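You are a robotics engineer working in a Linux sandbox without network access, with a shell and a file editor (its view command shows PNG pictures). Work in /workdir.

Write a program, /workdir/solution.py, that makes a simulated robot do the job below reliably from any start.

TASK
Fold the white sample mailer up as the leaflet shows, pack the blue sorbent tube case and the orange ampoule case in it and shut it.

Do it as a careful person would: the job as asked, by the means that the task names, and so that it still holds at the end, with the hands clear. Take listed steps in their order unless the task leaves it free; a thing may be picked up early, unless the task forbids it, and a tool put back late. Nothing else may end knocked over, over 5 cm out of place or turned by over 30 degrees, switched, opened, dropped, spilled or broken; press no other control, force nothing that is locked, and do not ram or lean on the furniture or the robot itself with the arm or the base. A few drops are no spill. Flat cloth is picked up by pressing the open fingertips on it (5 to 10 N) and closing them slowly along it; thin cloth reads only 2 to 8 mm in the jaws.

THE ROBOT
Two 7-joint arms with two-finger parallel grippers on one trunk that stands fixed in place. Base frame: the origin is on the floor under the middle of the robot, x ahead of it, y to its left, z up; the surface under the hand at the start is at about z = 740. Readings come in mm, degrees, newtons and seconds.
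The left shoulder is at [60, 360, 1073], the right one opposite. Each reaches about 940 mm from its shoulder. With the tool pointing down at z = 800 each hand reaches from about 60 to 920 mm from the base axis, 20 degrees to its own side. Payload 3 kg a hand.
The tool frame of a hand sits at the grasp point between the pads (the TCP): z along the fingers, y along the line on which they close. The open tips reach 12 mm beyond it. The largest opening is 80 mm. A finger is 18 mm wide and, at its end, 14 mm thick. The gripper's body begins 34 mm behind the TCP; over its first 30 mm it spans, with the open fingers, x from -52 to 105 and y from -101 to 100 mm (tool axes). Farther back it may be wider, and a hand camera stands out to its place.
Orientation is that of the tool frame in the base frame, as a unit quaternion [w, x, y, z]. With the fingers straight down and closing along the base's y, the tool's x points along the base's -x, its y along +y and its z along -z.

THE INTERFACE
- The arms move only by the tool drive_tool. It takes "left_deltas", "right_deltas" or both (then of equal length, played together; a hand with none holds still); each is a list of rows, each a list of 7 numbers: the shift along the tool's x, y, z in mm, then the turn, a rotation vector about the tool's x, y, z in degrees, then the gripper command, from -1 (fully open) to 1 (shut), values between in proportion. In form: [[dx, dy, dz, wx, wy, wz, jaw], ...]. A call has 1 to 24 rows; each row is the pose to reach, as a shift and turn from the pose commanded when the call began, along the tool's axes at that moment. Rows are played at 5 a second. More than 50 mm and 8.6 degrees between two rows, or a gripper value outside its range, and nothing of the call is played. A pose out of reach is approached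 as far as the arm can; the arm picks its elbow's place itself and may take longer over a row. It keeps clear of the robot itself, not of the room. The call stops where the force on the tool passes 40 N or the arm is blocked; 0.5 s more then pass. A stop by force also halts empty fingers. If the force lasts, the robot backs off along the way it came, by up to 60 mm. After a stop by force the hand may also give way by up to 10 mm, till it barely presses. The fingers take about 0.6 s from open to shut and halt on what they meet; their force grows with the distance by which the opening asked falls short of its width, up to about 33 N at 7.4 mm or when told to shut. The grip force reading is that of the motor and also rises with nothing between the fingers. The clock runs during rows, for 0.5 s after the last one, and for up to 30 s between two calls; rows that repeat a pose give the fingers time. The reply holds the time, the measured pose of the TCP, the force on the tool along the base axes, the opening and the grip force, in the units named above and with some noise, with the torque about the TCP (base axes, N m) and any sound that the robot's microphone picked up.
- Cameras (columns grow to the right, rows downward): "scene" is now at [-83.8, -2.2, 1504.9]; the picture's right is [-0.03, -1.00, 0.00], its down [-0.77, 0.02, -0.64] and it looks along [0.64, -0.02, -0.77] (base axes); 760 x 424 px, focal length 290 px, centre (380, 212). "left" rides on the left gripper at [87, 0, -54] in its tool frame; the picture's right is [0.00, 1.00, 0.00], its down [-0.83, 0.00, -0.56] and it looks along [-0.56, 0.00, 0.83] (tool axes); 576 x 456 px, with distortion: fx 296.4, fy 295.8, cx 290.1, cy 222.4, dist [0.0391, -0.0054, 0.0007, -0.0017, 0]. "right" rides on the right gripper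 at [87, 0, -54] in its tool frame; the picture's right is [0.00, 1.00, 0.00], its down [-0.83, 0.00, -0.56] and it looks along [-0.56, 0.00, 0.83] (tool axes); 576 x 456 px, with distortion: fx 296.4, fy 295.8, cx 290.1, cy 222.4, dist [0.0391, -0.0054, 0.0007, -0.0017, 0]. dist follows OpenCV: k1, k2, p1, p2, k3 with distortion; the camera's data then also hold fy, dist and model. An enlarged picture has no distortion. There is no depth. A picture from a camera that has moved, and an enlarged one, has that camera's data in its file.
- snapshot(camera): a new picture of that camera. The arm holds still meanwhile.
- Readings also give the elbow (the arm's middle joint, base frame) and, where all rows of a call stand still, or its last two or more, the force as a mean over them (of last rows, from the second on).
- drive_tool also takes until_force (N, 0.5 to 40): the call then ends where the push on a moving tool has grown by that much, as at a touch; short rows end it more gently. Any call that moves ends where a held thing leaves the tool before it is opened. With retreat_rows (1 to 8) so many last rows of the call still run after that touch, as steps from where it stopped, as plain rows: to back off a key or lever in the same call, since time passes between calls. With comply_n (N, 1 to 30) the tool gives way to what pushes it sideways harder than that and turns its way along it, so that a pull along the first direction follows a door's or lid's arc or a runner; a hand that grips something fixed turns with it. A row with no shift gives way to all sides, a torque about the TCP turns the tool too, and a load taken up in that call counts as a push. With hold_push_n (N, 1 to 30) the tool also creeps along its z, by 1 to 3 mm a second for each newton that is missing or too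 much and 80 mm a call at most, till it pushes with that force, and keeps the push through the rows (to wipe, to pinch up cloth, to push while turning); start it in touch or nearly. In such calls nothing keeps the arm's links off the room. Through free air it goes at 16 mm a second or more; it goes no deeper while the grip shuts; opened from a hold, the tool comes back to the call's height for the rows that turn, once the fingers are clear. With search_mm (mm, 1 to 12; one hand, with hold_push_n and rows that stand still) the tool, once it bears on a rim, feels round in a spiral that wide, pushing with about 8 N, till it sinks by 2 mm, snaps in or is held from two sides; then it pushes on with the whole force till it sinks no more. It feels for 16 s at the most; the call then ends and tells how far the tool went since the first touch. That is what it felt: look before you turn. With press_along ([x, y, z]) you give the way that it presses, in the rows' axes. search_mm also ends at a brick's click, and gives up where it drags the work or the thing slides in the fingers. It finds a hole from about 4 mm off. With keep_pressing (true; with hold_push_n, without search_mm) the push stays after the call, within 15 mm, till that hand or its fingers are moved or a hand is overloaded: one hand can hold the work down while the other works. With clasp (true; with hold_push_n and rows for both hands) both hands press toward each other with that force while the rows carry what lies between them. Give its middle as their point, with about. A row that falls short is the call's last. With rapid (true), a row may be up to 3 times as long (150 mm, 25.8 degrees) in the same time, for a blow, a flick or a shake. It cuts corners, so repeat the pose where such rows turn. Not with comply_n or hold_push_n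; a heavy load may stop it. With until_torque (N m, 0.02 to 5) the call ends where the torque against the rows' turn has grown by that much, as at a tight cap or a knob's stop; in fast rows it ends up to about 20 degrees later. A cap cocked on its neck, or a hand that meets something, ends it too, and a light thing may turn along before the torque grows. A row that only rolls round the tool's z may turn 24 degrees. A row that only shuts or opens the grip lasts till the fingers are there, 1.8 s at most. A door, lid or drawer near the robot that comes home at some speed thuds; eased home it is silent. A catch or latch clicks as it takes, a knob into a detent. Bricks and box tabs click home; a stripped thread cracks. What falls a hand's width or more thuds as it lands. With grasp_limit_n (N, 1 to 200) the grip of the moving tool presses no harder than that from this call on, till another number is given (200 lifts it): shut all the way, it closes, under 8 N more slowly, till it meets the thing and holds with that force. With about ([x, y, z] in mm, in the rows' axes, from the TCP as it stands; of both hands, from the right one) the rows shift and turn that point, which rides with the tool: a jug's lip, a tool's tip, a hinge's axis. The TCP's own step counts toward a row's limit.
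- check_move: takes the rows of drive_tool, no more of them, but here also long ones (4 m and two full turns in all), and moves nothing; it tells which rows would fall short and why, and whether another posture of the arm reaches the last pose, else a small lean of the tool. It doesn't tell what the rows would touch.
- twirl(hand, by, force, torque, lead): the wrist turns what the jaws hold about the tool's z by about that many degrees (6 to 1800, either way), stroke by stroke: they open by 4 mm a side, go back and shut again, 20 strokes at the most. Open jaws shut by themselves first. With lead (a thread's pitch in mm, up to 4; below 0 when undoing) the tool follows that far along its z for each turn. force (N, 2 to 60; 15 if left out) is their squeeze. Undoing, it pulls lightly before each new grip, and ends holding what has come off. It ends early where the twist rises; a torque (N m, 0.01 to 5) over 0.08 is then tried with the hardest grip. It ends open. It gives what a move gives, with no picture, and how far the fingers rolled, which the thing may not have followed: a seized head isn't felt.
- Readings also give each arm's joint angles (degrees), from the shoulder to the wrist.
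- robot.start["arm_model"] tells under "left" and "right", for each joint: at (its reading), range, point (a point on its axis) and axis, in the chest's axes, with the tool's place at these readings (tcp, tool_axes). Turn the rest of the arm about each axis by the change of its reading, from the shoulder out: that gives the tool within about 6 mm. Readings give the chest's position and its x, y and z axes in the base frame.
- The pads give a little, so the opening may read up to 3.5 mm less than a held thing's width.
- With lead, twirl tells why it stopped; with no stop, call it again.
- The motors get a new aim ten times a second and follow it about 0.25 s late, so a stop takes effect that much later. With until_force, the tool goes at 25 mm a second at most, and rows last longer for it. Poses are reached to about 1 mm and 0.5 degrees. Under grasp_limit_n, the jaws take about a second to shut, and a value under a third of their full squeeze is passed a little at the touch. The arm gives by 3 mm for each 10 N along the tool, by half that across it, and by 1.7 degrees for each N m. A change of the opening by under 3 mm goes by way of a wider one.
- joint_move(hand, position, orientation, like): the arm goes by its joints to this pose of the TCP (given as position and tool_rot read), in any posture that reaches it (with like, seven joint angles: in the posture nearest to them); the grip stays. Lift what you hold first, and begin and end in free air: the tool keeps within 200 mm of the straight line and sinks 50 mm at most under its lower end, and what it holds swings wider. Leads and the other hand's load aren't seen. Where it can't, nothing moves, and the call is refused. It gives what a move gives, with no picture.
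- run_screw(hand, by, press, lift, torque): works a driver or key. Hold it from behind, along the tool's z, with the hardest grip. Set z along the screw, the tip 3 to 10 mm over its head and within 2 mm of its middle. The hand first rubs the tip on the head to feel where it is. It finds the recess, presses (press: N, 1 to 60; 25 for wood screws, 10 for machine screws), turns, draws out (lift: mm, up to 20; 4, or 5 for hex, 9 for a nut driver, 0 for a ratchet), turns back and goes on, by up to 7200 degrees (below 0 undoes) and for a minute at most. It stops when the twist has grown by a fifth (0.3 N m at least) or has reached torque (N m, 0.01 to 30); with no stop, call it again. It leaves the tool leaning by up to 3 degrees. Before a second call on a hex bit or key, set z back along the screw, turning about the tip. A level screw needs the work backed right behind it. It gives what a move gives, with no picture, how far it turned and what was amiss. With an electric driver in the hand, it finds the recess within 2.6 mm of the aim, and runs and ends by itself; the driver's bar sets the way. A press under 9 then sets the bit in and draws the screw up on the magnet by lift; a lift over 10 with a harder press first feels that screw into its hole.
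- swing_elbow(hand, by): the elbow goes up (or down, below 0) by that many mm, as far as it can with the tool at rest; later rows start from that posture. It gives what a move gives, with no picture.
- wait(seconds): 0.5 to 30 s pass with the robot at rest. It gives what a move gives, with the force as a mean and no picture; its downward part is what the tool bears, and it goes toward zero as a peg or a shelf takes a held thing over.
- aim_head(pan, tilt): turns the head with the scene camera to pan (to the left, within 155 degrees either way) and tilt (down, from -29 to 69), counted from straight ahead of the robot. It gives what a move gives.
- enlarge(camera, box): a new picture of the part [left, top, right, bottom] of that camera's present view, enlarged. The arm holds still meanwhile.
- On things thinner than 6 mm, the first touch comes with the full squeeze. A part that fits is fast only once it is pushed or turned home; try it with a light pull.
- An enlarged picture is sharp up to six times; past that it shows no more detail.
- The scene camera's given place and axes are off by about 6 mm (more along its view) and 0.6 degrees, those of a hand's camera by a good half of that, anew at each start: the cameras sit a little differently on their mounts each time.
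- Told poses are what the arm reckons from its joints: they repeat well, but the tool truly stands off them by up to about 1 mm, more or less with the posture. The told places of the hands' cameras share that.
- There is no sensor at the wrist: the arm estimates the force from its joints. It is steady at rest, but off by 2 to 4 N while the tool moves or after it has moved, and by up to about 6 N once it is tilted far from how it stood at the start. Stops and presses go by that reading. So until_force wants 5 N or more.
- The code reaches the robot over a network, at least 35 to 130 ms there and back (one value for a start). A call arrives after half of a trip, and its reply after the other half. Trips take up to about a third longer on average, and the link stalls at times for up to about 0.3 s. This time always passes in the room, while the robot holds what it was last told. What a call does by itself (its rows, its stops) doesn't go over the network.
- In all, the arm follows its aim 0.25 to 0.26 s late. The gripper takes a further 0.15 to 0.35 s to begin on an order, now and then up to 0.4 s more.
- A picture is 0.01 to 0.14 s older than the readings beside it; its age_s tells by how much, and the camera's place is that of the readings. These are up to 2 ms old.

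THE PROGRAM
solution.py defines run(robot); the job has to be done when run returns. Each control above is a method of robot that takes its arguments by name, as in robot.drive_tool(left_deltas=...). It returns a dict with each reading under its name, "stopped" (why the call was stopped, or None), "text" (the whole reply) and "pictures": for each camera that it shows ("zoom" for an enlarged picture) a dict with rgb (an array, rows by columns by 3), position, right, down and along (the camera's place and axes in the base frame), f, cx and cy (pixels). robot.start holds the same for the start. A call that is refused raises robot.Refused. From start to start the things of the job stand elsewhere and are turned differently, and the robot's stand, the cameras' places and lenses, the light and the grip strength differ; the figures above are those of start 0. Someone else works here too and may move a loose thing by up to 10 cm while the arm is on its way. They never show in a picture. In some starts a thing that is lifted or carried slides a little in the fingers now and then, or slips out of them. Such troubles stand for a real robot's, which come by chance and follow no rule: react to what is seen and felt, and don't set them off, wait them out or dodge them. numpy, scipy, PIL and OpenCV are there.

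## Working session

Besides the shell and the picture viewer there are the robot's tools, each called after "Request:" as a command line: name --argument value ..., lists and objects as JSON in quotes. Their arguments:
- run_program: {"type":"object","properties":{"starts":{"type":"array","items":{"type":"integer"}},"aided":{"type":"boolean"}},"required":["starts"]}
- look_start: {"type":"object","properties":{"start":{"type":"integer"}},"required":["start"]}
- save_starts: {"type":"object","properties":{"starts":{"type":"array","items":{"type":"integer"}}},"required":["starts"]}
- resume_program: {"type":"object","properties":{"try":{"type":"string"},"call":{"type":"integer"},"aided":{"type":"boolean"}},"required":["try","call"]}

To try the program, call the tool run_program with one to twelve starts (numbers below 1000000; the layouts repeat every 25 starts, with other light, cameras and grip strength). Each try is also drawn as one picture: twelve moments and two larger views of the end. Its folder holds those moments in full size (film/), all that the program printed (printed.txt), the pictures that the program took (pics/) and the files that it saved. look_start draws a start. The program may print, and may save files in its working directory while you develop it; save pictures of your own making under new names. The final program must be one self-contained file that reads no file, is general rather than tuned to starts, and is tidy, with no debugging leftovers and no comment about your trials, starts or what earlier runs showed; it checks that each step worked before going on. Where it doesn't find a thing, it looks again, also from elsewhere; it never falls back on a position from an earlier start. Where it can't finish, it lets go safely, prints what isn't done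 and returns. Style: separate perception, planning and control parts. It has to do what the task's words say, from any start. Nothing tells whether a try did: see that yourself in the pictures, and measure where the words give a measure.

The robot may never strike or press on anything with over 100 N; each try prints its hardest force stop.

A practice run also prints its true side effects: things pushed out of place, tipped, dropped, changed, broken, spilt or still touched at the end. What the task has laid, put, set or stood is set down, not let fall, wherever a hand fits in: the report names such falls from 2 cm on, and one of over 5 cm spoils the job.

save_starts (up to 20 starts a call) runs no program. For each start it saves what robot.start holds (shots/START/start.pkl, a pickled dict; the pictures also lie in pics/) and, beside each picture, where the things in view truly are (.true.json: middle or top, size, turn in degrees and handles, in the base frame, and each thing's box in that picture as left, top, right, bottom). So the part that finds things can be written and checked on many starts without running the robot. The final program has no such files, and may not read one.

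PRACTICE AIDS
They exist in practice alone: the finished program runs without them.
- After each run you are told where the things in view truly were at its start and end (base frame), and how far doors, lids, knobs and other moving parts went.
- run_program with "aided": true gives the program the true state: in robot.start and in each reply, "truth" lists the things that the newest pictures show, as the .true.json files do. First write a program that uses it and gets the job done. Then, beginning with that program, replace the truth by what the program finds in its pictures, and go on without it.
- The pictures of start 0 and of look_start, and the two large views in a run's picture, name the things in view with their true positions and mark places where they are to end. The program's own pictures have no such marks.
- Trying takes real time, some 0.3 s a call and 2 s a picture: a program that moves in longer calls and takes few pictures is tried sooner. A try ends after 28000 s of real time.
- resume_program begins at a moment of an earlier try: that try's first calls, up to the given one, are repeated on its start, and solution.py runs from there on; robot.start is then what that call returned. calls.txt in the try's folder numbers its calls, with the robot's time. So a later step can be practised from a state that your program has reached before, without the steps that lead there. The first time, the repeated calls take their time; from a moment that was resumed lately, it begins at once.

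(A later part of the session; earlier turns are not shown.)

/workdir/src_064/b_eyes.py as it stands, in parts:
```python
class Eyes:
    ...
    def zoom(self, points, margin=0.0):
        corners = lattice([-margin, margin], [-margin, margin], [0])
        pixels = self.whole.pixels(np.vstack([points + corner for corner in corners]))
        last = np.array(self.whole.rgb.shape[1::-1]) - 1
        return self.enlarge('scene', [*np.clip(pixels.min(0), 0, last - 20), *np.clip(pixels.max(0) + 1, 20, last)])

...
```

```bash
cd /workdir && ls runs/064_start210/pics/*.png | tail -22 | xargs -n1 basename | tr '\n' ' '; ls runs/064_start210/film; python3 - <<'E'
import glob
from PIL import Image,ImageDraw
F=sorted(glob.glob('/workdir/runs/064_start210/pics/*zoom.png'))[-16:]
S=Image.new('RGB',(4*380,4*215))
for i,f in enumerate(F):
    im=Image.open(f).convert('RGB'); im.thumbnail((380,212)); ImageDraw.Draw(im).text((3,3),f.split('/')[-1],fill=(255,255,0)); S.paste(im,(i%4*380,i//4*215))
S.save('/workdir/v.png')
R=sorted(glob.glob('/workdir/runs/064_start*')); S=Image.new('RGB',(4*380,3*260))
for i,d in enumerate(R):
    im=Image.open(sorted(glob.glob(d+'/pics/*zoom.png'))[-1]).convert('RGB'); w,h=im.size; im=im.crop((w//2-280,0,w//2+280,h)); im.thumbnail((380,258)); ImageDraw.Draw(im).text((3,3),d[-3:],fill=(255,255,0)); S.paste(im,(i%4*380,i//4*260))
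S.save('/workdir/v2.png')
E
```

```text
383_zoom.png 384_zoom.png 385_zoom.png 386_zoom.png 387_zoom.png 389_zoom.png 395_zoom.png 404_zoom.png 405_zoom.png 406_zoom.png 407_zoom.png 408_zoom.png 410_zoom.png 416_zoom.png 422_zoom.png 423_zoom.png 424_zoom.png 427_zoom.png 430_zoom.png 447_zoom.png 448_zoom.png 449_zoom.png 00_0s.png
01_23s.png
02_63s.png
03_94s.png
04_141s.png
05_191s.png
06_268s.png
07_345s.png
08_481s.png
09_596s.png
10_787s.png
11_852s.png
```

View /workdir/v.png

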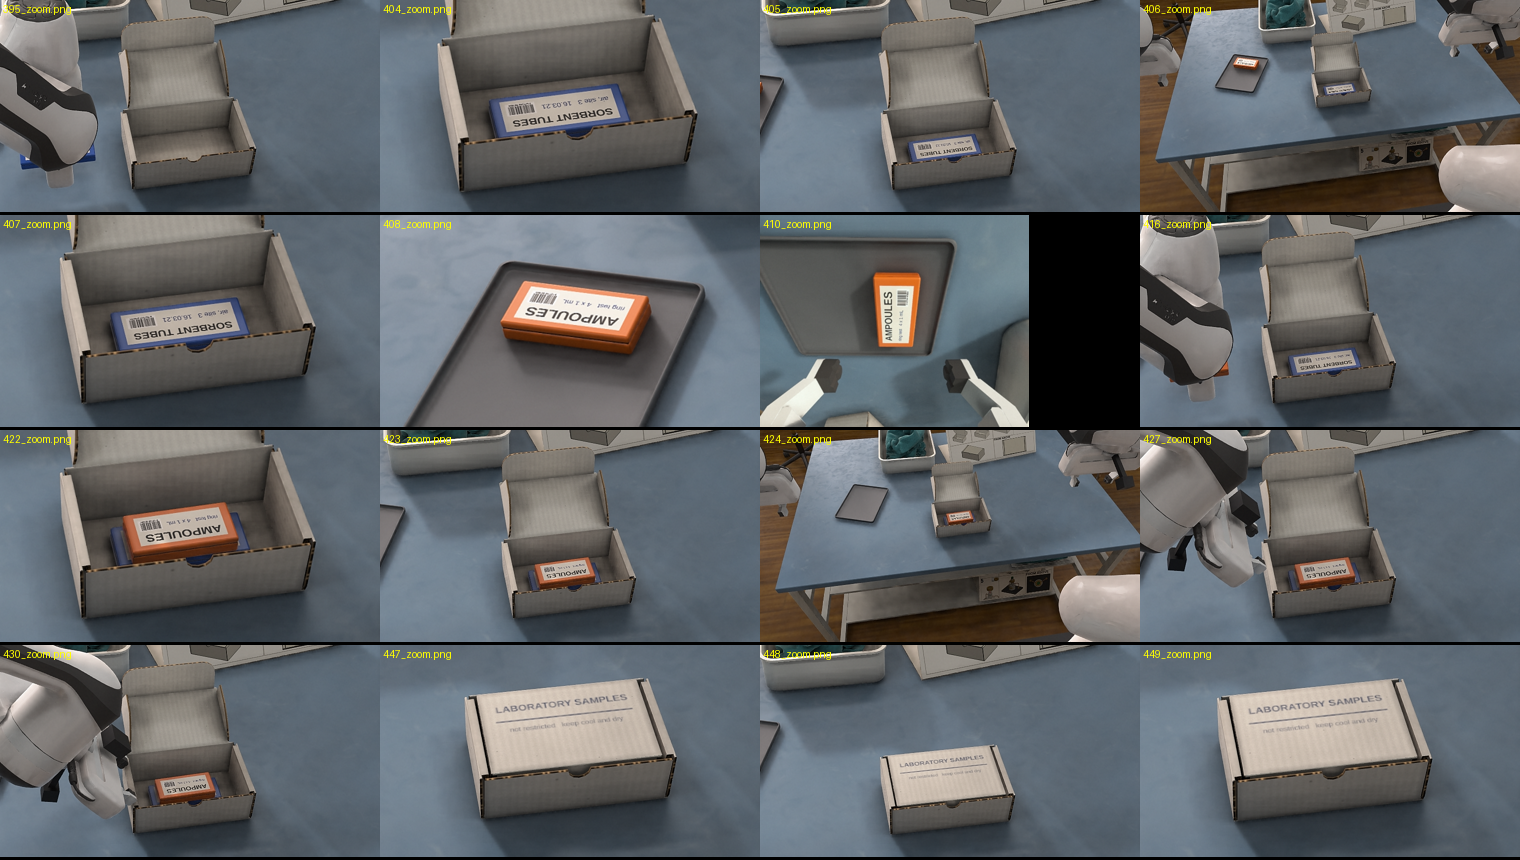

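View /workdir/v2.png

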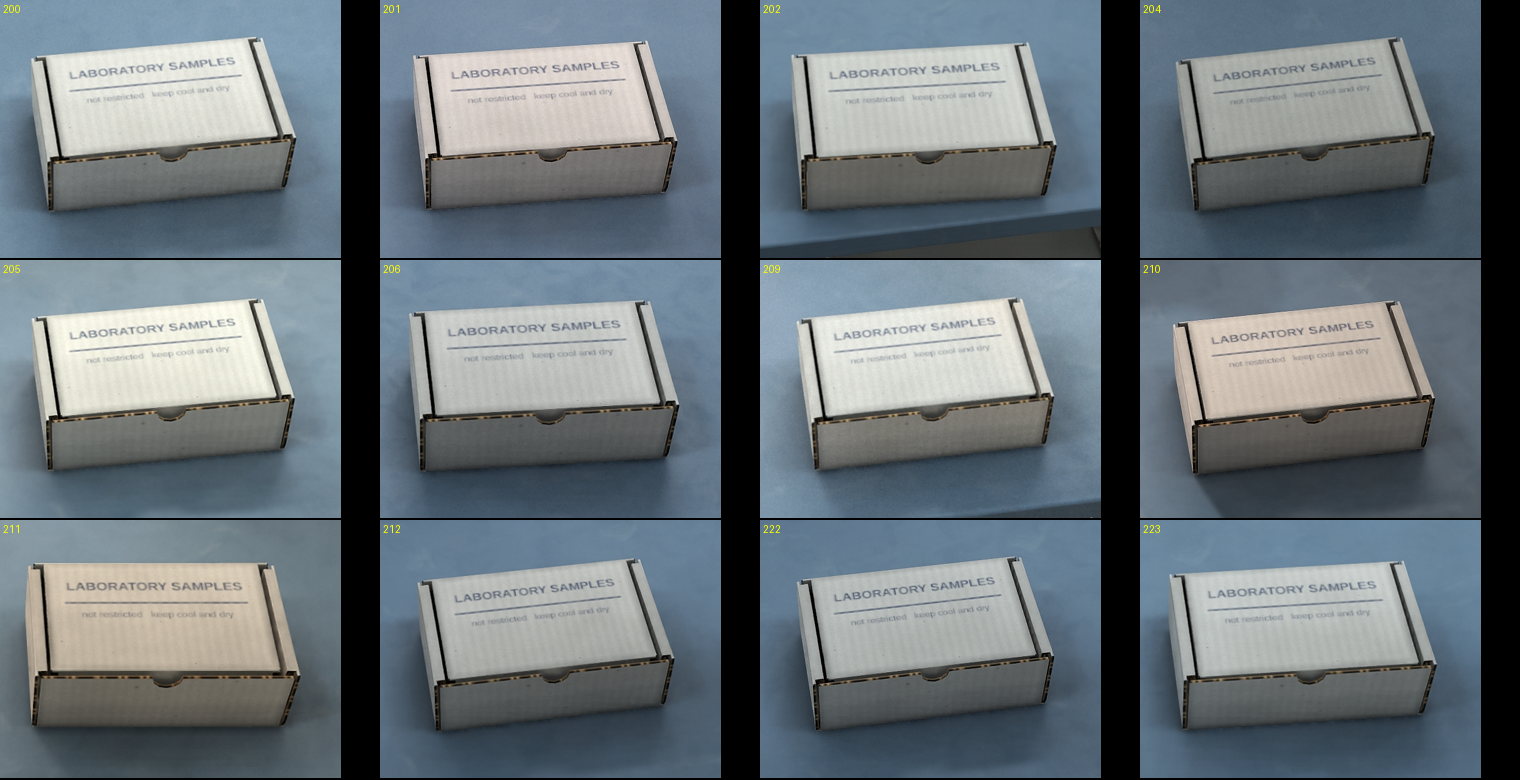

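```bash
cd /workdir && cmp solution.py src_064/final.py && echo same && wc -l solution.py && grep -n -i -E "truth|open\(|pickle|start [0-9]|trial|earlier run" solution.py | head; ls | head -50
```

```text
same
1584 solution.py
dev
last.sh
mk.sh
mont.py
ov.png
pics
runs
shots
show.py
solution.py
src
src_051
src_054
src_058
src_062
src_063
src_064
src_mech0
src_old1
src_v2
start0
tops.png
v.png
v2.png
vis.py
```

Request:
run_program --starts '[203,207,208,213,214,215,216,217,218,219,220,221]'

```text
start 203: the program ran to its end; ended at 1015 s after 477 calls; force stops 0; side effects: none; picture: runs/065_start203/film.png
truly, at the start (base frame, mm): white sample mailer middle [459.0, -218.0, 741.0], turned -77.0 degrees; blue sorbent tube case middle [623.0, 193.0, 752.0], turned 58.0 degrees; white sample mailer inside top [463.0, -217.0, 743.0], turned -77.0 degrees; orange ampoule case middle [695.0, 149.0, 752.0], turned 58.0 degrees; grey post tray middle [659.0, 171.0, 744.0], turned 58.0 degrees; white sample mailer right outer wall middle [486.0, -337.0, 741.0], turned to -0.0 degrees (shut 90.0, open 0.0); white sample mailer right wall top middle [493.0, -370.0, 741.0], turned to 0.0 degrees (shut 90.0, open 0.0); white sample mailer right front ear middle [404.0, -347.0, 741.0], turned to -0.0 degrees (shut 90.0, open 0.0); white sample mailer right inner wall middle [501.0, -401.0, 741.0], turned to 0.0 degrees (shut 90.0, open 0.0); white sample mailer right back ear middle [564.0, -310.0, 741.0], turned to 0.0 degrees (shut 90.0, open 0.0); white sample mailer front wall middle [378.0, -236.0, 741.0], turned to -0.0 degrees (shut 90.0, open 0.0); white sample mailer back wall middle [540.0, -199.0, 741.0], turned to -0.0 degrees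 (shut 90.0, open 0.0); white sample mailer right lid wing middle [644.0, -282.0, 741.0], turned to 0.0 degrees (shut 90.0, open 0.0); white sample mailer lid middle [620.0, -181.0, 741.0], turned to -0.0 degrees (shut 90.0, open 0.0); white sample mailer left outer wall middle [432.0, -98.0, 741.0], turned to -0.0 degrees (shut 90.0, open 0.0); white sample mailer left front ear middle [354.0, -125.0, 741.0], turned to -0.0 degrees (shut 90.0, open 0.0)
truly, at the end (base frame, mm): white sample mailer middle [562.0, -167.0, 741.0], turned -91.0 degrees; blue sorbent tube case middle [566.0, -166.0, 751.0], turned 89.0 degrees; orange ampoule case middle [565.0, -164.0, 767.0], turned 89.0 degrees; white sample mailer right wall top middle [560.0, -258.0, 801.0], turned to 80.6 degrees (shut 90.0, open 0.0); white sample mailer right front ear middle [529.0, -257.0, 771.0], turned to 89.5 degrees (shut 90.0, open 0.0); white sample mailer right outer wall middle [560.0, -261.0, 771.0], turned to 89.6 degrees (shut 90.0, open 0.0); white sample mailer right inner wall middle [560.0, -254.0, 773.0], turned to 98.6 degrees (shut 90.0, open 0.0); white sample mailer right lid wing middle [565.0, -247.0, 777.0], turned to 96.3 degrees (shut 90.0, open 0.0); grey post tray middle [659.0, 171.0, 744.0], turned 58.0 degrees; white sample mailer lid middle [566.0, -167.0, 798.0], turned to 94.7 degrees (shut 90.0, open 0.0); white sample mailer front wall middle [506.0, -167.0, 771.0], turned to 87.7 degrees (shut 90.0, open 0.0); white sample mailer tuck flap middle [512.0, -167.0, 770.0], turned to 84.3 degrees (shut 90.0, open 0.0)
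truly, parts that move: white sample mailer right outer wall turns from 90 (shut) to 0 (open) degrees: -0 at the start, -0.3 to 90.5 on the way, 89.6 at the end; white sample mailer right wall top turns from 90 (shut) to 0 (open) degrees: 0 at the start, -0.6 to 81.4 on the way, 80.6 at the end; white sample mailer right front ear turns from 90 (shut) to 0 (open) degrees: -0 at the start, -8.3 to 148.2 on the way, 89.5 at the end; white sample mailer right inner wall turns from 90 (shut) to 0 (open) degrees: 0 at the start, 0 to 115.4 on the way, 98.6 at the end; white sample mailer right back ear turns from 90 (shut) to 0 (open) degrees: 0 at the start, -30 to 143.6 on the way, 89.5 at the end; white sample mailer front wall turns from 90 (shut) to 0 (open) degrees: -0 at the start, -0 to 140.4 on the way, 87.7 at the end; white sample mailer back wall turns from 90 (shut) to 0 (open) degrees: -0 at the start, -0 to 148.6 on the way, 83.9 at the end; white sample mailer right lid wing turns from 90 (shut) to 0 (open) degrees: 0 at the start, -0.3 to 172 on the way, 96.3 at the end
right side wall: the tabs did not click home
The mailer is folded, packed and shut.

start 207: the program ran to its end; ended at 900 s after 442 calls; force stops 0; side effects: none; picture: runs/065_start207/film.png
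truly, at the start (base frame, mm): white sample mailer middle [647.0, -219.0, 741.0], turned -127.0 degrees; blue sorbent tube case middle [854.0, 98.0, 752.0], turned -101.0 degrees; white sample mailer inside top [651.0, -222.0, 743.0], turned -127.0 degrees; orange ampoule case middle [771.0, 114.0, 752.0], turned -101.0 degrees; white sample mailer right wall top middle [553.0, -344.0, 741.0], turned to 0.0 degrees (shut 90.0, open 0.0); white sample mailer right outer wall middle [573.0, -317.0, 741.0], turned to -0.0 degrees (shut 90.0, open 0.0); white sample mailer right front ear middle [513.0, -260.0, 741.0], turned to -0.0 degrees (shut 90.0, open 0.0); white sample mailer right inner wall middle [534.0, -369.0, 741.0], turned to 0.0 degrees (shut 90.0, open 0.0); white sample mailer right back ear middle [644.0, -360.0, 741.0], turned to 0.0 degrees (shut 90.0, open 0.0); white sample mailer front wall middle [581.0, -169.0, 741.0], turned to 0.0 degrees (shut 90.0, open 0.0); white sample mailer back wall middle [714.0, -270.0, 741.0], turned to -0.0 degrees (shut 90.0, open 0.0); white sample mailer right lid wing middle [717.0, -402.0, 741.0], turned to 0.0 degrees (shut 90.0, open 0.0); white sample mailer lid middle [779.0, -319.0, 741.0], turned to -0.0 degrees (shut 90.0, open 0.0); white sample mailer left front ear middle [651.0, -79.0, 741.0], turned to -0.0 degrees (shut 90.0, open 0.0); white sample mailer left outer wall middle [722.0, -121.0, 741.0], turned to -0.0 degrees (shut 90.0, open 0.0); white sample mailer left back ear middle [782.0, -178.0, 741.0], turned to 0.0 degrees (shut 90.0, open 0.0)
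truly, at the end (base frame, mm): white sample mailer middle [603.0, -184.0, 741.0], turned -92.0 degrees; blue sorbent tube case middle [608.0, -183.0, 751.0], turned -92.0 degrees; orange ampoule case middle [606.0, -183.0, 767.0], turned -92.0 degrees; white sample mailer right wall top middle [600.0, -274.0, 801.0], turned to 88.6 degrees (shut 90.0, open 0.0); white sample mailer right front ear middle [569.0, -273.0, 771.0], turned to 89.4 degrees (shut 90.0, open 0.0); white sample mailer right outer wall middle [600.0, -278.0, 771.0], turned to 89.5 degrees (shut 90.0, open 0.0); white sample mailer right inner wall middle [600.0, -271.0, 772.0], turned to 90.7 degrees (shut 90.0, open 0.0); white sample mailer right lid wing middle [604.0, -263.0, 777.0], turned to 97.6 degrees (shut 90.0, open 0.0); white sample mailer front wall middle [548.0, -183.0, 771.0], turned to 87.8 degrees (shut 90.0, open 0.0); white sample mailer tuck flap middle [553.0, -183.0, 771.0], turned to 85.3 degrees (shut 90.0, open 0.0); white sample mailer lid middle [607.0, -184.0, 799.0], turned to 93.8 degrees (shut 90.0, open 0.0)
truly, parts that move: white sample mailer right wall top turns from 90 (shut) to 0 (open) degrees: 0 at the start, -0.4 to 89.5 on the way, 88.6 at the end; white sample mailer right outer wall turns from 90 (shut) to 0 (open) degrees: -0 at the start, -0.2 to 90.4 on the way, 89.5 at the end; white sample mailer right front ear turns from 90 (shut) to 0 (open) degrees: -0 at the start, -9.8 to 150.2 on the way, 89.4 at the end; white sample mailer right inner wall turns from 90 (shut) to 0 (open) degrees: 0 at the start, 0 to 108.2 on the way, 90.7 at the end; white sample mailer right back ear turns from 90 (shut) to 0 (open) degrees: 0 at the start,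 -30.9 to 145 on the way, 89.4 at the end; white sample mailer front wall turns from 90 (shut) to 0 (open) degrees: 0 at the start, 0 to 141.2 on the way, 87.8 at the end; white sample mailer back wall turns from 90 (shut) to 0 (open) degrees: -0 at the start, -0 to 148.8 on the way, 86.7 at the end; white sample mailer right lid wing turns from 90 (shut) to 0 (open) degrees: 0 at the start, -0.2 to 172 on the way, 97.6 at the end
The mailer is folded, packed and shut.

start 208: the program ran to its end; ended at 988 s after 459 calls; force stops 2, the hardest at 40 N; side effects: none; picture: runs/065_start208/film.png
truly, at the start (base frame, mm): white sample mailer middle [468.0, -181.0, 741.0], turned -79.0 degrees; blue sorbent tube case middle [657.0, 95.0, 752.0], turned -132.0 degrees; white sample mailer inside top [472.0, -180.0, 743.0], turned -79.0 degrees; orange ampoule case middle [595.0, 152.0, 752.0], turned -132.0 degrees; white sample mailer right inner wall middle [503.0, -366.0, 741.0], turned to 0.0 degrees (shut 90.0, open 0.0); white sample mailer right wall top middle [497.0, -334.0, 741.0], turned to 0.0 degrees (shut 90.0, open 0.0); white sample mailer right back ear middle [570.0, -277.0, 741.0], turned to 0.0 degrees (shut 90.0, open 0.0); white sample mailer right outer wall middle [491.0, -302.0, 741.0], turned to -0.0 degrees (shut 90.0, open 0.0); white sample mailer right lid wing middle [651.0, -252.0, 741.0], turned to 0.0 degrees (shut 90.0, open 0.0); grey post tray middle [626.0, 123.0, 744.0], turned -132.0 degrees; white sample mailer right front ear middle [409.0, -308.0, 741.0], turned to -0.0 degrees (shut 90.0, open 0.0); white sample mailer back wall middle [550.0, -165.0, 741.0], turned to -0.0 degrees (shut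 90.0, open 0.0); white sample mailer lid middle [631.0, -150.0, 741.0], turned to -0.0 degrees (shut 90.0, open 0.0); white sample mailer left lid wing middle [612.0, -48.0, 741.0], turned to 0.0 degrees (shut 90.0, open 0.0); white sample mailer front wall middle [386.0, -197.0, 741.0], turned to -0.0 degrees (shut 90.0, open 0.0); white sample mailer left back ear middle [528.0, -54.0, 741.0], turned to 0.0 degrees (shut 90.0, open 0.0)
truly, at the end (base frame, mm): white sample mailer middle [578.0, -164.0, 741.0], turned -91.0 degrees; blue sorbent tube case middle [582.0, -163.0, 751.0], turned -91.0 degrees; orange ampoule case middle [582.0, -163.0, 767.0], turned -91.0 degrees; white sample mailer right wall top middle [577.0, -254.0, 800.0], turned to 91.7 degrees (shut 90.0, open 0.0); white sample mailer right front ear middle [546.0, -253.0, 771.0], turned to 89.4 degrees (shut 90.0, open 0.0); white sample mailer right outer wall middle [577.0, -257.0, 771.0], turned to 89.5 degrees (shut 90.0, open 0.0); white sample mailer right inner wall middle [577.0, -250.0, 771.0], turned to 87.6 degrees (shut 90.0, open 0.0); white sample mailer right lid wing middle [581.0, -243.0, 777.0], turned to 96.8 degrees (shut 90.0, open 0.0); grey post tray middle [626.0, 123.0, 744.0], turned -132.0 degrees; white sample mailer lid middle [581.0, -164.0, 799.0], turned to 93.5 degrees (shut 90.0, open 0.0); white sample mailer front wall middle [523.0, -163.0, 771.0], turned to 87.8 degrees (shut 90.0, open 0.0); white sample mailer tuck flap middle [528.0, -163.0, 771.0], turned to 85.7 degrees (shut 90.0, open 0.0)
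truly, parts that move: white sample mailer right inner wall turns from 90 (shut) to 0 (open) degrees: 0 at the start, 0 to 99.6 on the way, 87.6 at the end; white sample mailer right wall top turns from 90 (shut) to 0 (open) degrees: 0 at the start, -0.6 to 98 on the way, 91.7 at the end; white sample mailer right back ear turns from 90 (shut) to 0 (open) degrees: 0 at the start, -39.7 to 144.7 on the way, 89.5 at the end; white sample mailer right outer wall turns from 90 (shut) to 0 (open) degrees: -0 at the start, -0.4 to 90.4 on the way, 89.5 at the end; white sample mailer right lid wing turns from 90 (shut) to 0 (open) degrees: 0 at the start, -0.5 to 172 on the way, 96.8 at the end; white sample mailer right front ear turns from 90 (shut) to 0 (open) degrees: -0 at the start, -8.6 to 149.7 on the way, 89.4 at the end; white sample mailer back wall turns from 90 (shut) to 0 (open) degrees: -0 at the start, -0 to 150.9 on the way, 86.5 at the end; white sample mailer lid turns from 90 (shut) to 0 (open) degrees: -0 at the start, -105.4 to 93.6 on the way, 93.5 at the end
back wall: the right arm was stopped (stopped in row 2 (left hand): the force on the tool passed its limit at 40 N (the readings)
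The mailer is folded, packed and shut.

start 213: the program ran to its end; ended at 890 s after 423 calls; force stops 0; side effects: none; picture: runs/065_start213/film.png
truly, at the start (base frame, mm): white sample mailer middle [537.0, -208.0, 741.0], turned -105.0 degrees; blue sorbent tube case middle [835.0, 170.0, 752.0], turned -98.0 degrees; white sample mailer inside top [541.0, -209.0, 743.0], turned -105.0 degrees; orange ampoule case middle [752.0, 182.0, 752.0], turned -98.0 degrees; grey post tray middle [794.0, 176.0, 744.0], turned -98.0 degrees; white sample mailer right back ear middle [587.0, -339.0, 741.0], turned to 0.0 degrees (shut 90.0, open 0.0); white sample mailer right lid wing middle [671.0, -350.0, 741.0], turned to 0.0 degrees (shut 90.0, open 0.0); white sample mailer back wall middle [618.0, -229.0, 741.0], turned to -0.0 degrees (shut 90.0, open 0.0); white sample mailer right outer wall middle [506.0, -327.0, 741.0], turned to -0.0 degrees (shut 90.0, open 0.0); white sample mailer right wall top middle [497.0, -359.0, 741.0], turned to 0.0 degrees (shut 90.0, open 0.0); white sample mailer lid middle [697.0, -250.0, 741.0], turned to -0.0 degrees (shut 90.0, open 0.0); white sample mailer right inner wall middle [489.0, -390.0, 741.0], turned to 0.0 degrees (shut 90.0, open 0.0); white sample mailer left inner wall middle [585.0, -26.0, 741.0], turned to 0.0 degrees (shut 90.0, open 0.0); white sample mailer right front ear middle [428.0, -297.0, 741.0], turned to -0.0 degrees (shut 90.0, open 0.0); white sample mailer tuck flap middle [772.0, -270.0, 741.0], turned to -0.0 degrees (shut 90.0, open 0.0); white sample mailer front wall middle [456.0, -187.0, 741.0], turned to 0.0 degrees (shut 90.0, open 0.0)
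truly, at the end (base frame, mm): white sample mailer middle [597.0, -176.0, 741.0], turned -92.0 degrees; blue sorbent tube case middle [600.0, -175.0, 751.0], turned -92.0 degrees; orange ampoule case middle [600.0, -174.0, 767.0], turned -92.0 degrees; white sample mailer right wall top middle [594.0, -266.0, 801.0], turned to 86.0 degrees (shut 90.0, open 0.0); white sample mailer right front ear middle [562.0, -265.0, 771.0], turned to 89.4 degrees (shut 90.0, open 0.0); white sample mailer right outer wall middle [594.0, -270.0, 771.0], turned to 89.5 degrees (shut 90.0, open 0.0); white sample mailer right inner wall middle [594.0, -263.0, 772.0], turned to 93.3 degrees (shut 90.0, open 0.0); white sample mailer right lid wing middle [598.0, -256.0, 778.0], turned to 96.7 degrees (shut 90.0, open 0.0); white sample mailer front wall middle [542.0, -174.0, 771.0], turned to 87.8 degrees (shut 90.0, open 0.0); white sample mailer tuck flap middle [547.0, -174.0, 772.0], turned to 85.0 degrees (shut 90.0, open 0.0); white sample mailer lid middle [601.0, -176.0, 799.0], turned to 94.0 degrees (shut 90.0, open 0.0)
truly, parts that move: white sample mailer right back ear turns from 90 (shut) to 0 (open) degrees: 0 at the start, -27.8 to 144.7 on the way, 89.4 at the end; white sample mailer right lid wing turns from 90 (shut) to 0 (open) degrees: 0 at the start, -0.2 to 172 on the way, 96.7 at the end; white sample mailer back wall turns from 90 (shut) to 0 (open) degrees: -0 at the start, -0.1 to 147.9 on the way, 87.2 at the end; white sample mailer right outer wall turns from 90 (shut) to 0 (open) degrees: -0 at the start, -0.2 to 90.5 on the way, 89.5 at the end; white sample mailer right wall top turns from 90 (shut) to 0 (open) degrees: 0 at the start, -0.5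 to 88 on the way, 86 at the end; white sample mailer lid turns from 90 (shut) to 0 (open) degrees: -0 at the start, -105 to 94 on the way, 94 at the end; white sample mailer right inner wall turns from 90 (shut) to 0 (open) degrees: 0 at the start, 0 to 111.2 on the way, 93.3 at the end; white sample mailer left inner wall turns from 90 (shut) to 0 (open) degrees: 0 at the start, 0 to 105.1 on the way, 91.7 at the end
The mailer is folded, packed and shut.

start 214: the program ran to its end; ended at 867 s after 411 calls; force stops 0; side effects: none; picture: runs/065_start214/film.png
truly, at the start (base frame, mm): white sample mailer middle [552.0, -309.0, 741.0], turned -110.0 degrees; blue sorbent tube case middle [606.0, 127.0, 752.0], turned 73.0 degrees; white sample mailer inside top [556.0, -311.0, 743.0], turned -110.0 degrees; orange ampoule case middle [687.0, 103.0, 752.0], turned 73.0 degrees; white sample mailer right outer wall middle [509.0, -425.0, 741.0], turned to -0.0 degrees (shut 90.0, open 0.0); white sample mailer right wall top middle [498.0, -456.0, 741.0], turned to 0.0 degrees (shut 90.0, open 0.0); white sample mailer right front ear middle [436.0, -388.0, 741.0], turned to -0.0 degrees (shut 90.0, open 0.0); white sample mailer right inner wall middle [487.0, -486.0, 741.0], turned to 0.0 degrees (shut 90.0, open 0.0); white sample mailer right back ear middle [590.0, -444.0, 741.0], turned to 0.0 degrees (shut 90.0, open 0.0); white sample mailer front wall middle [474.0, -281.0, 741.0], turned to 0.0 degrees (shut 90.0, open 0.0); white sample mailer back wall middle [630.0, -338.0, 741.0], turned to -0.0 degrees (shut 90.0, open 0.0); white sample mailer right lid wing middle [672.0, -464.0, 741.0], turned to 0.0 degrees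 (shut 90.0, open 0.0); white sample mailer lid middle [707.0, -366.0, 741.0], turned to -0.0 degrees (shut 90.0, open 0.0); white sample mailer left front ear middle [514.0, -174.0, 741.0], turned to -0.0 degrees (shut 90.0, open 0.0); white sample mailer left outer wall middle [594.0, -194.0, 741.0], turned to -0.0 degrees (shut 90.0, open 0.0); white sample mailer left back ear middle [668.0, -231.0, 741.0], turned to 0.0 degrees (shut 90.0, open 0.0)
truly, at the end (base frame, mm): white sample mailer middle [578.0, -220.0, 741.0], turned -89.0 degrees; blue sorbent tube case middle [582.0, -218.0, 751.0], turned 92.0 degrees; orange ampoule case middle [580.0, -218.0, 767.0], turned 91.0 degrees; white sample mailer right wall top middle [580.0, -310.0, 801.0], turned to 88.3 degrees (shut 90.0, open 0.0); white sample mailer right front ear middle [549.0, -311.0, 771.0], turned to 89.4 degrees (shut 90.0, open 0.0); white sample mailer right outer wall middle [581.0, -314.0, 771.0], turned to 89.5 degrees (shut 90.0, open 0.0); white sample mailer right inner wall middle [580.0, -306.0, 772.0], turned to 91.0 degrees (shut 90.0, open 0.0); white sample mailer right lid wing middle [584.0, -299.0, 777.0], turned to 97.5 degrees (shut 90.0, open 0.0); white sample mailer front wall middle [523.0, -221.0, 771.0], turned to 87.5 degrees (shut 90.0, open 0.0); white sample mailer lid middle [582.0, -220.0, 798.0], turned to 94.5 degrees (shut 90.0, open 0.0); white sample mailer tuck flap middle [529.0, -221.0, 770.0], turned to 84.6 degrees (shut 90.0, open 0.0); grey post tray middle [646.0, 115.0, 744.0], turned 73.0 degrees; white sample mailer back wall middle [633.0, -219.0, 771.0], turned to 88.0 degrees (shut 90.0, open 0.0); white sample mailer left wall top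 middle [576.0, -130.0, 801.0], turned to 87.7 degrees (shut 90.0, open 0.0)
truly, parts that move: white sample mailer right outer wall turns from 90 (shut) to 0 (open) degrees: -0 at the start, -0.2 to 90.4 on the way, 89.5 at the end; white sample mailer right wall top turns from 90 (shut) to 0 (open) degrees: 0 at the start, -0.6 to 89.3 on the way, 88.3 at the end; white sample mailer right front ear turns from 90 (shut) to 0 (open) degrees: -0 at the start, -10.1 to 151 on the way, 89.4 at the end; white sample mailer right inner wall turns from 90 (shut) to 0 (open) degrees: 0 at the start, 0 to 103.8 on the way, 91 at the end; white sample mailer right back ear turns from 90 (shut) to 0 (open) degrees: 0 at the start, -34.6 to 143.1 on the way, 89.4 at the end; white sample mailer front wall turns from 90 (shut) to 0 (open) degrees: 0 at the start, 0 to 141.3 on the way, 87.5 at the end; white sample mailer back wall turns from 90 (shut) to 0 (open) degrees: -0 at the start, -0 to 149.6 on the way, 88 at the end; white sample mailer right lid wing turns from 90 (shut) to 0 (open) degrees: 0 at the start, -0.4 to 172 on the way, 97.5 at the end
The mailer is folded, packed and shut.

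start 215: the program ran to its end; ended at 917 s after 449 calls; force stops 1, the hardest at 40 N; side effects: none; picture: runs/065_start215/film.png
truly, at the start (base frame, mm): white sample mailer middle [525.0, -219.0, 741.0], turned -87.0 degrees; blue sorbent tube case middle [715.0, 107.0, 752.0], turned -98.0 degrees; white sample mailer inside top [529.0, -218.0, 743.0], turned -87.0 degrees; orange ampoule case middle [631.0, 120.0, 752.0], turned -98.0 degrees; white sample mailer right outer wall middle [532.0, -342.0, 741.0], turned to -0.0 degrees (shut 90.0, open 0.0); white sample mailer right front ear middle [449.0, -336.0, 741.0], turned to -0.0 degrees (shut 90.0, open 0.0); white sample mailer right wall top middle [533.0, -374.0, 741.0], turned to 0.0 degrees (shut 90.0, open 0.0); white sample mailer right inner wall middle [535.0, -407.0, 741.0], turned to 0.0 degrees (shut 90.0, open 0.0); white sample mailer front wall middle [442.0, -223.0, 741.0], turned to 0.0 degrees (shut 90.0, open 0.0); white sample mailer right back ear middle [613.0, -328.0, 741.0], turned to 0.0 degrees (shut 90.0, open 0.0); white sample mailer back wall middle [609.0, -214.0, 741.0], turned to -0.0 degrees (shut 90.0, open 0.0); white sample mailer right lid wing middle [696.0, -314.0, 741.0], turned to 0.0 degrees (shut 90.0, open 0.0); grey post tray middle [673.0, 113.0, 744.0], turned -98.0 degrees; white sample mailer left front ear middle [438.0, -109.0, 741.0], turned to -0.0 degrees (shut 90.0, open 0.0); white sample mailer lid middle [691.0, -210.0, 741.0], turned to -0.0 degrees (shut 90.0, open 0.0); white sample mailer left outer wall middle [519.0, -96.0, 741.0], turned to -0.0 degrees (shut 90.0, open 0.0)
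truly, at the end (base frame, mm): white sample mailer middle [562.0, -203.0, 741.0], turned -92.0 degrees; blue sorbent tube case middle [567.0, -197.0, 751.0], turned -92.0 degrees; orange ampoule case middle [566.0, -197.0, 767.0], turned -89.0 degrees; white sample mailer right wall top middle [559.0, -293.0, 801.0], turned to 88.5 degrees (shut 90.0, open 0.0); white sample mailer right front ear middle [528.0, -292.0, 771.0], turned to 89.4 degrees (shut 90.0, open 0.0); white sample mailer right outer wall middle [559.0, -296.0, 771.0], turned to 89.5 degrees (shut 90.0, open 0.0); white sample mailer right inner wall middle [560.0, -289.0, 772.0], turned to 90.8 degrees (shut 90.0, open 0.0); white sample mailer right lid wing middle [564.0, -282.0, 778.0], turned to 96.7 degrees (shut 90.0, open 0.0); white sample mailer lid middle [566.0, -203.0, 799.0], turned to 93.8 degrees (shut 90.0, open 0.0); white sample mailer front wall middle [507.0, -201.0, 771.0], turned to 87.7 degrees (shut 90.0, open 0.0); white sample mailer tuck flap middle [512.0, -201.0, 772.0], turned to 85.3 degrees (shut 90.0, open 0.0); white sample mailer back wall middle [617.0, -204.0, 771.0], turned to 87.7 degrees (shut 90.0, open 0.0); grey post tray middle [673.0, 113.0, 744.0], turned -98.0 degrees
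truly, parts that move: white sample mailer right outer wall turns from 90 (shut) to 0 (open) degrees: -0 at the start, -0.2 to 90.4 on the way, 89.5 at the end; white sample mailer right front ear turns from 90 (shut) to 0 (open) degrees: -0 at the start, -9.6 to 147.2 on the way, 89.4 at the end; white sample mailer right wall top turns from 90 (shut) to 0 (open) degrees: 0 at the start, -0.5 to 92.4 on the way, 88.5 at the end; white sample mailer right inner wall turns from 90 (shut) to 0 (open) degrees: 0 at the start, 0 to 99 on the way, 90.8 at the end; white sample mailer front wall turns from 90 (shut) to 0 (open) degrees: 0 at the start, 0 to 141 on the way, 87.7 at the end; white sample mailer right back ear turns from 90 (shut) to 0 (open) degrees: 0 at the start, -34 to 146.3 on the way, 89.4 at the end; white sample mailer back wall turns from 90 (shut) to 0 (open) degrees: -0 at the start, -0.1 to 149.5 on the way, 87.7 at the end; white sample mailer right lid wing turns from 90 (shut) to 0 (open) degrees: 0 at the start, -0.7 to 172 on the way, 96.7 at the end
back wall: the right arm was stopped (stopped in row 3 (left hand): the force on the tool passed its limit at 40 N (the readings)
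The mailer is folded, packed and shut.

start 216: the program ran to its end; ended at 895 s after 426 calls; force stops 0; side effects: none; picture: runs/065_start216/film.png
truly, at the start (base frame, mm): white sample mailer middle [607.0, -187.0, 741.0], turned 161.0 degrees; blue sorbent tube case middle [688.0, 91.0, 752.0], turned -83.0 degrees; white sample mailer inside top [605.0, -191.0, 743.0], turned 161.0 degrees; orange ampoule case middle [604.0, 81.0, 752.0], turned -83.0 degrees; white sample mailer back wall middle [580.0, -266.0, 741.0], turned to -0.0 degrees (shut 90.0, open 0.0); white sample mailer lid middle [553.0, -343.0, 741.0], turned to -0.0 degrees (shut 90.0, open 0.0); white sample mailer left back ear middle [688.0, -301.0, 741.0], turned to 0.0 degrees (shut 90.0, open 0.0); white sample mailer left lid wing middle [651.0, -377.0, 741.0], turned to 0.0 degrees (shut 90.0, open 0.0); white sample mailer left outer wall middle [723.0, -226.0, 741.0], turned to -0.0 degrees (shut 90.0, open 0.0); white sample mailer right back ear middle [473.0, -228.0, 741.0], turned to 0.0 degrees (shut 90.0, open 0.0); white sample mailer right lid wing middle [455.0, -311.0, 741.0], turned to 0.0 degrees (shut 90.0, open 0.0); white sample mailer tuck flap middle [528.0, -417.0, 741.0], turned to -0.0 degrees (shut 90.0, open 0.0); white sample mailer left wall top middle [754.0, -237.0, 741.0], turned to 0.0 degrees (shut 90.0, open 0.0); white sample mailer right outer wall middle [490.0, -147.0, 741.0], turned to -0.0 degrees (shut 90.0, open 0.0); white sample mailer front wall middle [633.0, -108.0, 741.0], turned to 0.0 degrees (shut 90.0, open 0.0); grey post tray middle [646.0, 86.0, 744.0], turned -83.0 degrees
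truly, at the end (base frame, mm): white sample mailer middle [579.0, -143.0, 741.0], turned -90.0 degrees; blue sorbent tube case middle [584.0, -144.0, 751.0], turned -90.0 degrees; orange ampoule case middle [584.0, -144.0, 767.0], turned -89.0 degrees; white sample mailer right wall top middle [578.0, -234.0, 801.0], turned to 88.7 degrees (shut 90.0, open 0.0); white sample mailer right front ear middle [547.0, -233.0, 771.0], turned to 89.4 degrees (shut 90.0, open 0.0); white sample mailer right outer wall middle [578.0, -237.0, 771.0], turned to 89.5 degrees (shut 90.0, open 0.0); white sample mailer right inner wall middle [578.0, -230.0, 772.0], turned to 90.6 degrees (shut 90.0, open 0.0); white sample mailer right lid wing middle [583.0, -223.0, 777.0], turned to 96.6 degrees (shut 90.0, open 0.0); white sample mailer front wall middle [523.0, -143.0, 771.0], turned to 87.6 degrees (shut 90.0, open 0.0); grey post tray middle [646.0, 86.0, 744.0], turned -83.0 degrees; white sample mailer lid middle [583.0, -143.0, 798.0], turned to 94.8 degrees (shut 90.0, open 0.0); white sample mailer tuck flap middle [529.0, -143.0, 770.0], turned to 84.3 degrees (shut 90.0, open 0.0)
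truly, parts that move: white sample mailer back wall turns from 90 (shut) to 0 (open) degrees: -0 at the start, -0 to 149.2 on the way, 86.2 at the end; white sample mailer lid turns from 90 (shut) to 0 (open) degrees: -0 at the start, -105 to 94.8 on the way, 94.8 at the end; white sample mailer left back ear turns from 90 (shut) to 0 (open) degrees: 0 at the start, -32.6 to 142.7 on the way, 89.4 at the end; white sample mailer left lid wing turns from 90 (shut) to 0 (open) degrees: 0 at the start, -0.7 to 172 on the way, 96.7 at the end; white sample mailer left outer wall turns from 90 (shut) to 0 (open) degrees: -0 at the start, -0 to 90.4 on the way, 89.5 at the end; white sample mailer right back ear turns from 90 (shut) to 0 (open) degrees: 0 at the start, -32.6 to 146.5 on the way, 89.4 at the end; white sample mailer right lid wing turns from 90 (shut) to 0 (open) degrees: 0 at the start, -0.4 to 172 on the way, 96.6 at the end; white sample mailer tuck flap turns from 90 (shut) to 0 (open) degrees: -0 at the start, -0 to 108.4 on the way, 84.3 at the end
The mailer is folded, packed and shut.

start 217: the program ran to its end; ended at 988 s after 453 calls; force stops 1, the hardest at 40 N; side effects: none; picture: runs/065_start217/film.png
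truly, at the start (base frame, mm): white sample mailer middle [765.0, -27.0, 741.0], turned 90.0 degrees; blue sorbent tube case middle [621.0, 294.0, 752.0], turned -8.0 degrees; white sample mailer inside top [761.0, -27.0, 743.0], turned 90.0 degrees; orange ampoule case middle [609.0, 211.0, 752.0], turned -8.0 degrees; white sample mailer left lid wing middle [599.0, -131.0, 741.0], turned to 0.0 degrees (shut 90.0, open 0.0); white sample mailer tuck flap middle [521.0, -27.0, 741.0], turned to -0.0 degrees (shut 90.0, open 0.0); white sample mailer lid middle [600.0, -27.0, 741.0], turned to -0.0 degrees (shut 90.0, open 0.0); grey post tray middle [615.0, 252.0, 744.0], turned -8.0 degrees; white sample mailer left back ear middle [683.0, -140.0, 741.0], turned to 0.0 degrees (shut 90.0, open 0.0); white sample mailer back wall middle [681.0, -27.0, 741.0], turned to -0.0 degrees (shut 90.0, open 0.0); white sample mailer right lid wing middle [599.0, 77.0, 741.0], turned to 0.0 degrees (shut 90.0, open 0.0); white sample mailer left outer wall middle [765.0, -150.0, 741.0], turned to -0.0 degrees (shut 90.0, open 0.0); white sample mailer left wall top middle [765.0, -183.0, 741.0], turned to 0.0 degrees (shut 90.0, open 0.0); white sample mailer left inner wall middle [765.0, -215.0, 741.0], turned to 0.0 degrees (shut 90.0, open 0.0); white sample mailer right back ear middle [683.0, 87.0, 741.0], turned to 0.0 degrees (shut 90.0, open 0.0); white sample mailer right inner wall middle [765.0, 161.0, 741.0], turned to 0.0 degrees (shut 90.0, open 0.0)
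truly, at the end (base frame, mm): white sample mailer middle [595.0, -187.0, 741.0], turned -97.0 degrees; blue sorbent tube case middle [601.0, -184.0, 751.0], turned -97.0 degrees; orange ampoule case middle [601.0, -184.0, 767.0], turned -97.0 degrees; white sample mailer right wall top middle [585.0, -277.0, 801.0], turned to 86.7 degrees (shut 90.0, open 0.0); grey post tray middle [615.0, 252.0, 744.0], turned -8.0 degrees; white sample mailer right front ear middle [554.0, -273.0, 771.0], turned to 89.5 degrees (shut 90.0, open 0.0); white sample mailer right outer wall middle [584.0, -280.0, 771.0], turned to 89.5 degrees (shut 90.0, open 0.0); white sample mailer right inner wall middle [585.0, -273.0, 772.0], turned to 92.6 degrees (shut 90.0, open 0.0); white sample mailer right lid wing middle [588.0, -266.0, 777.0], turned to 96.9 degrees (shut 90.0, open 0.0); white sample mailer right back ear middle [615.0, -280.0, 770.0], turned to 89.5 degrees (shut 90.0, open 0.0); white sample mailer lid middle [597.0, -187.0, 799.0], turned to 91.7 degrees (shut 90.0, open 0.0); white sample mailer front wall middle [541.0, -181.0, 771.0], turned to 87.7 degrees (shut 90.0, open 0.0); white sample mailer tuck flap middle [545.0, -181.0, 771.0], turned to 87.7 degrees (shut 90.0, open 0.0); white sample mailer back wall middle [649.0, -193.0, 771.0], turned to 90.1 degrees (shut 90.0, open 0.0)
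truly, parts that move: white sample mailer left lid wing turns from 90 (shut) to 0 (open) degrees: 0 at the start, -0.3 to 172 on the way, 98.3 at the end; white sample mailer tuck flap turns from 90 (shut) to 0 (open) degrees: -0 at the start, -0 to 108.8 on the way, 87.7 at the end; white sample mailer lid turns from 90 (shut) to 0 (open) degrees: -0 at the start, -104.8 to 91.7 on the way, 91.7 at the end; white sample mailer left back ear turns from 90 (shut) to 0 (open) degrees: 0 at the start, -35.3 to 143.7 on the way, 89.5 at the end; white sample mailer back wall turns from 90 (shut) to 0 (open) degrees: -0 at the start, -0 to 149.8 on the way, 90.1 at the end; white sample mailer right lid wing turns from 90 (shut) to 0 (open) degrees: 0 at the start, -0.4 to 172 on the way, 96.9 at the end; white sample mailer left outer wall turns from 90 (shut) to 0 (open) degrees: -0 at the start, -0 to 90.4 on the way, 89.5 at the end; white sample mailer left wall top turns from 90 (shut) to 0 (open) degrees: 0 at the start, 0 to 99.1 on the way, 88 at the end
lid: the lid catches on its way in
The mailer is folded, packed and shut.

start 218: the program ran to its end; ended at 942 s after 459 calls; force stops 2, the hardest at 40 N; side effects: none; picture: runs/065_start218/film.png
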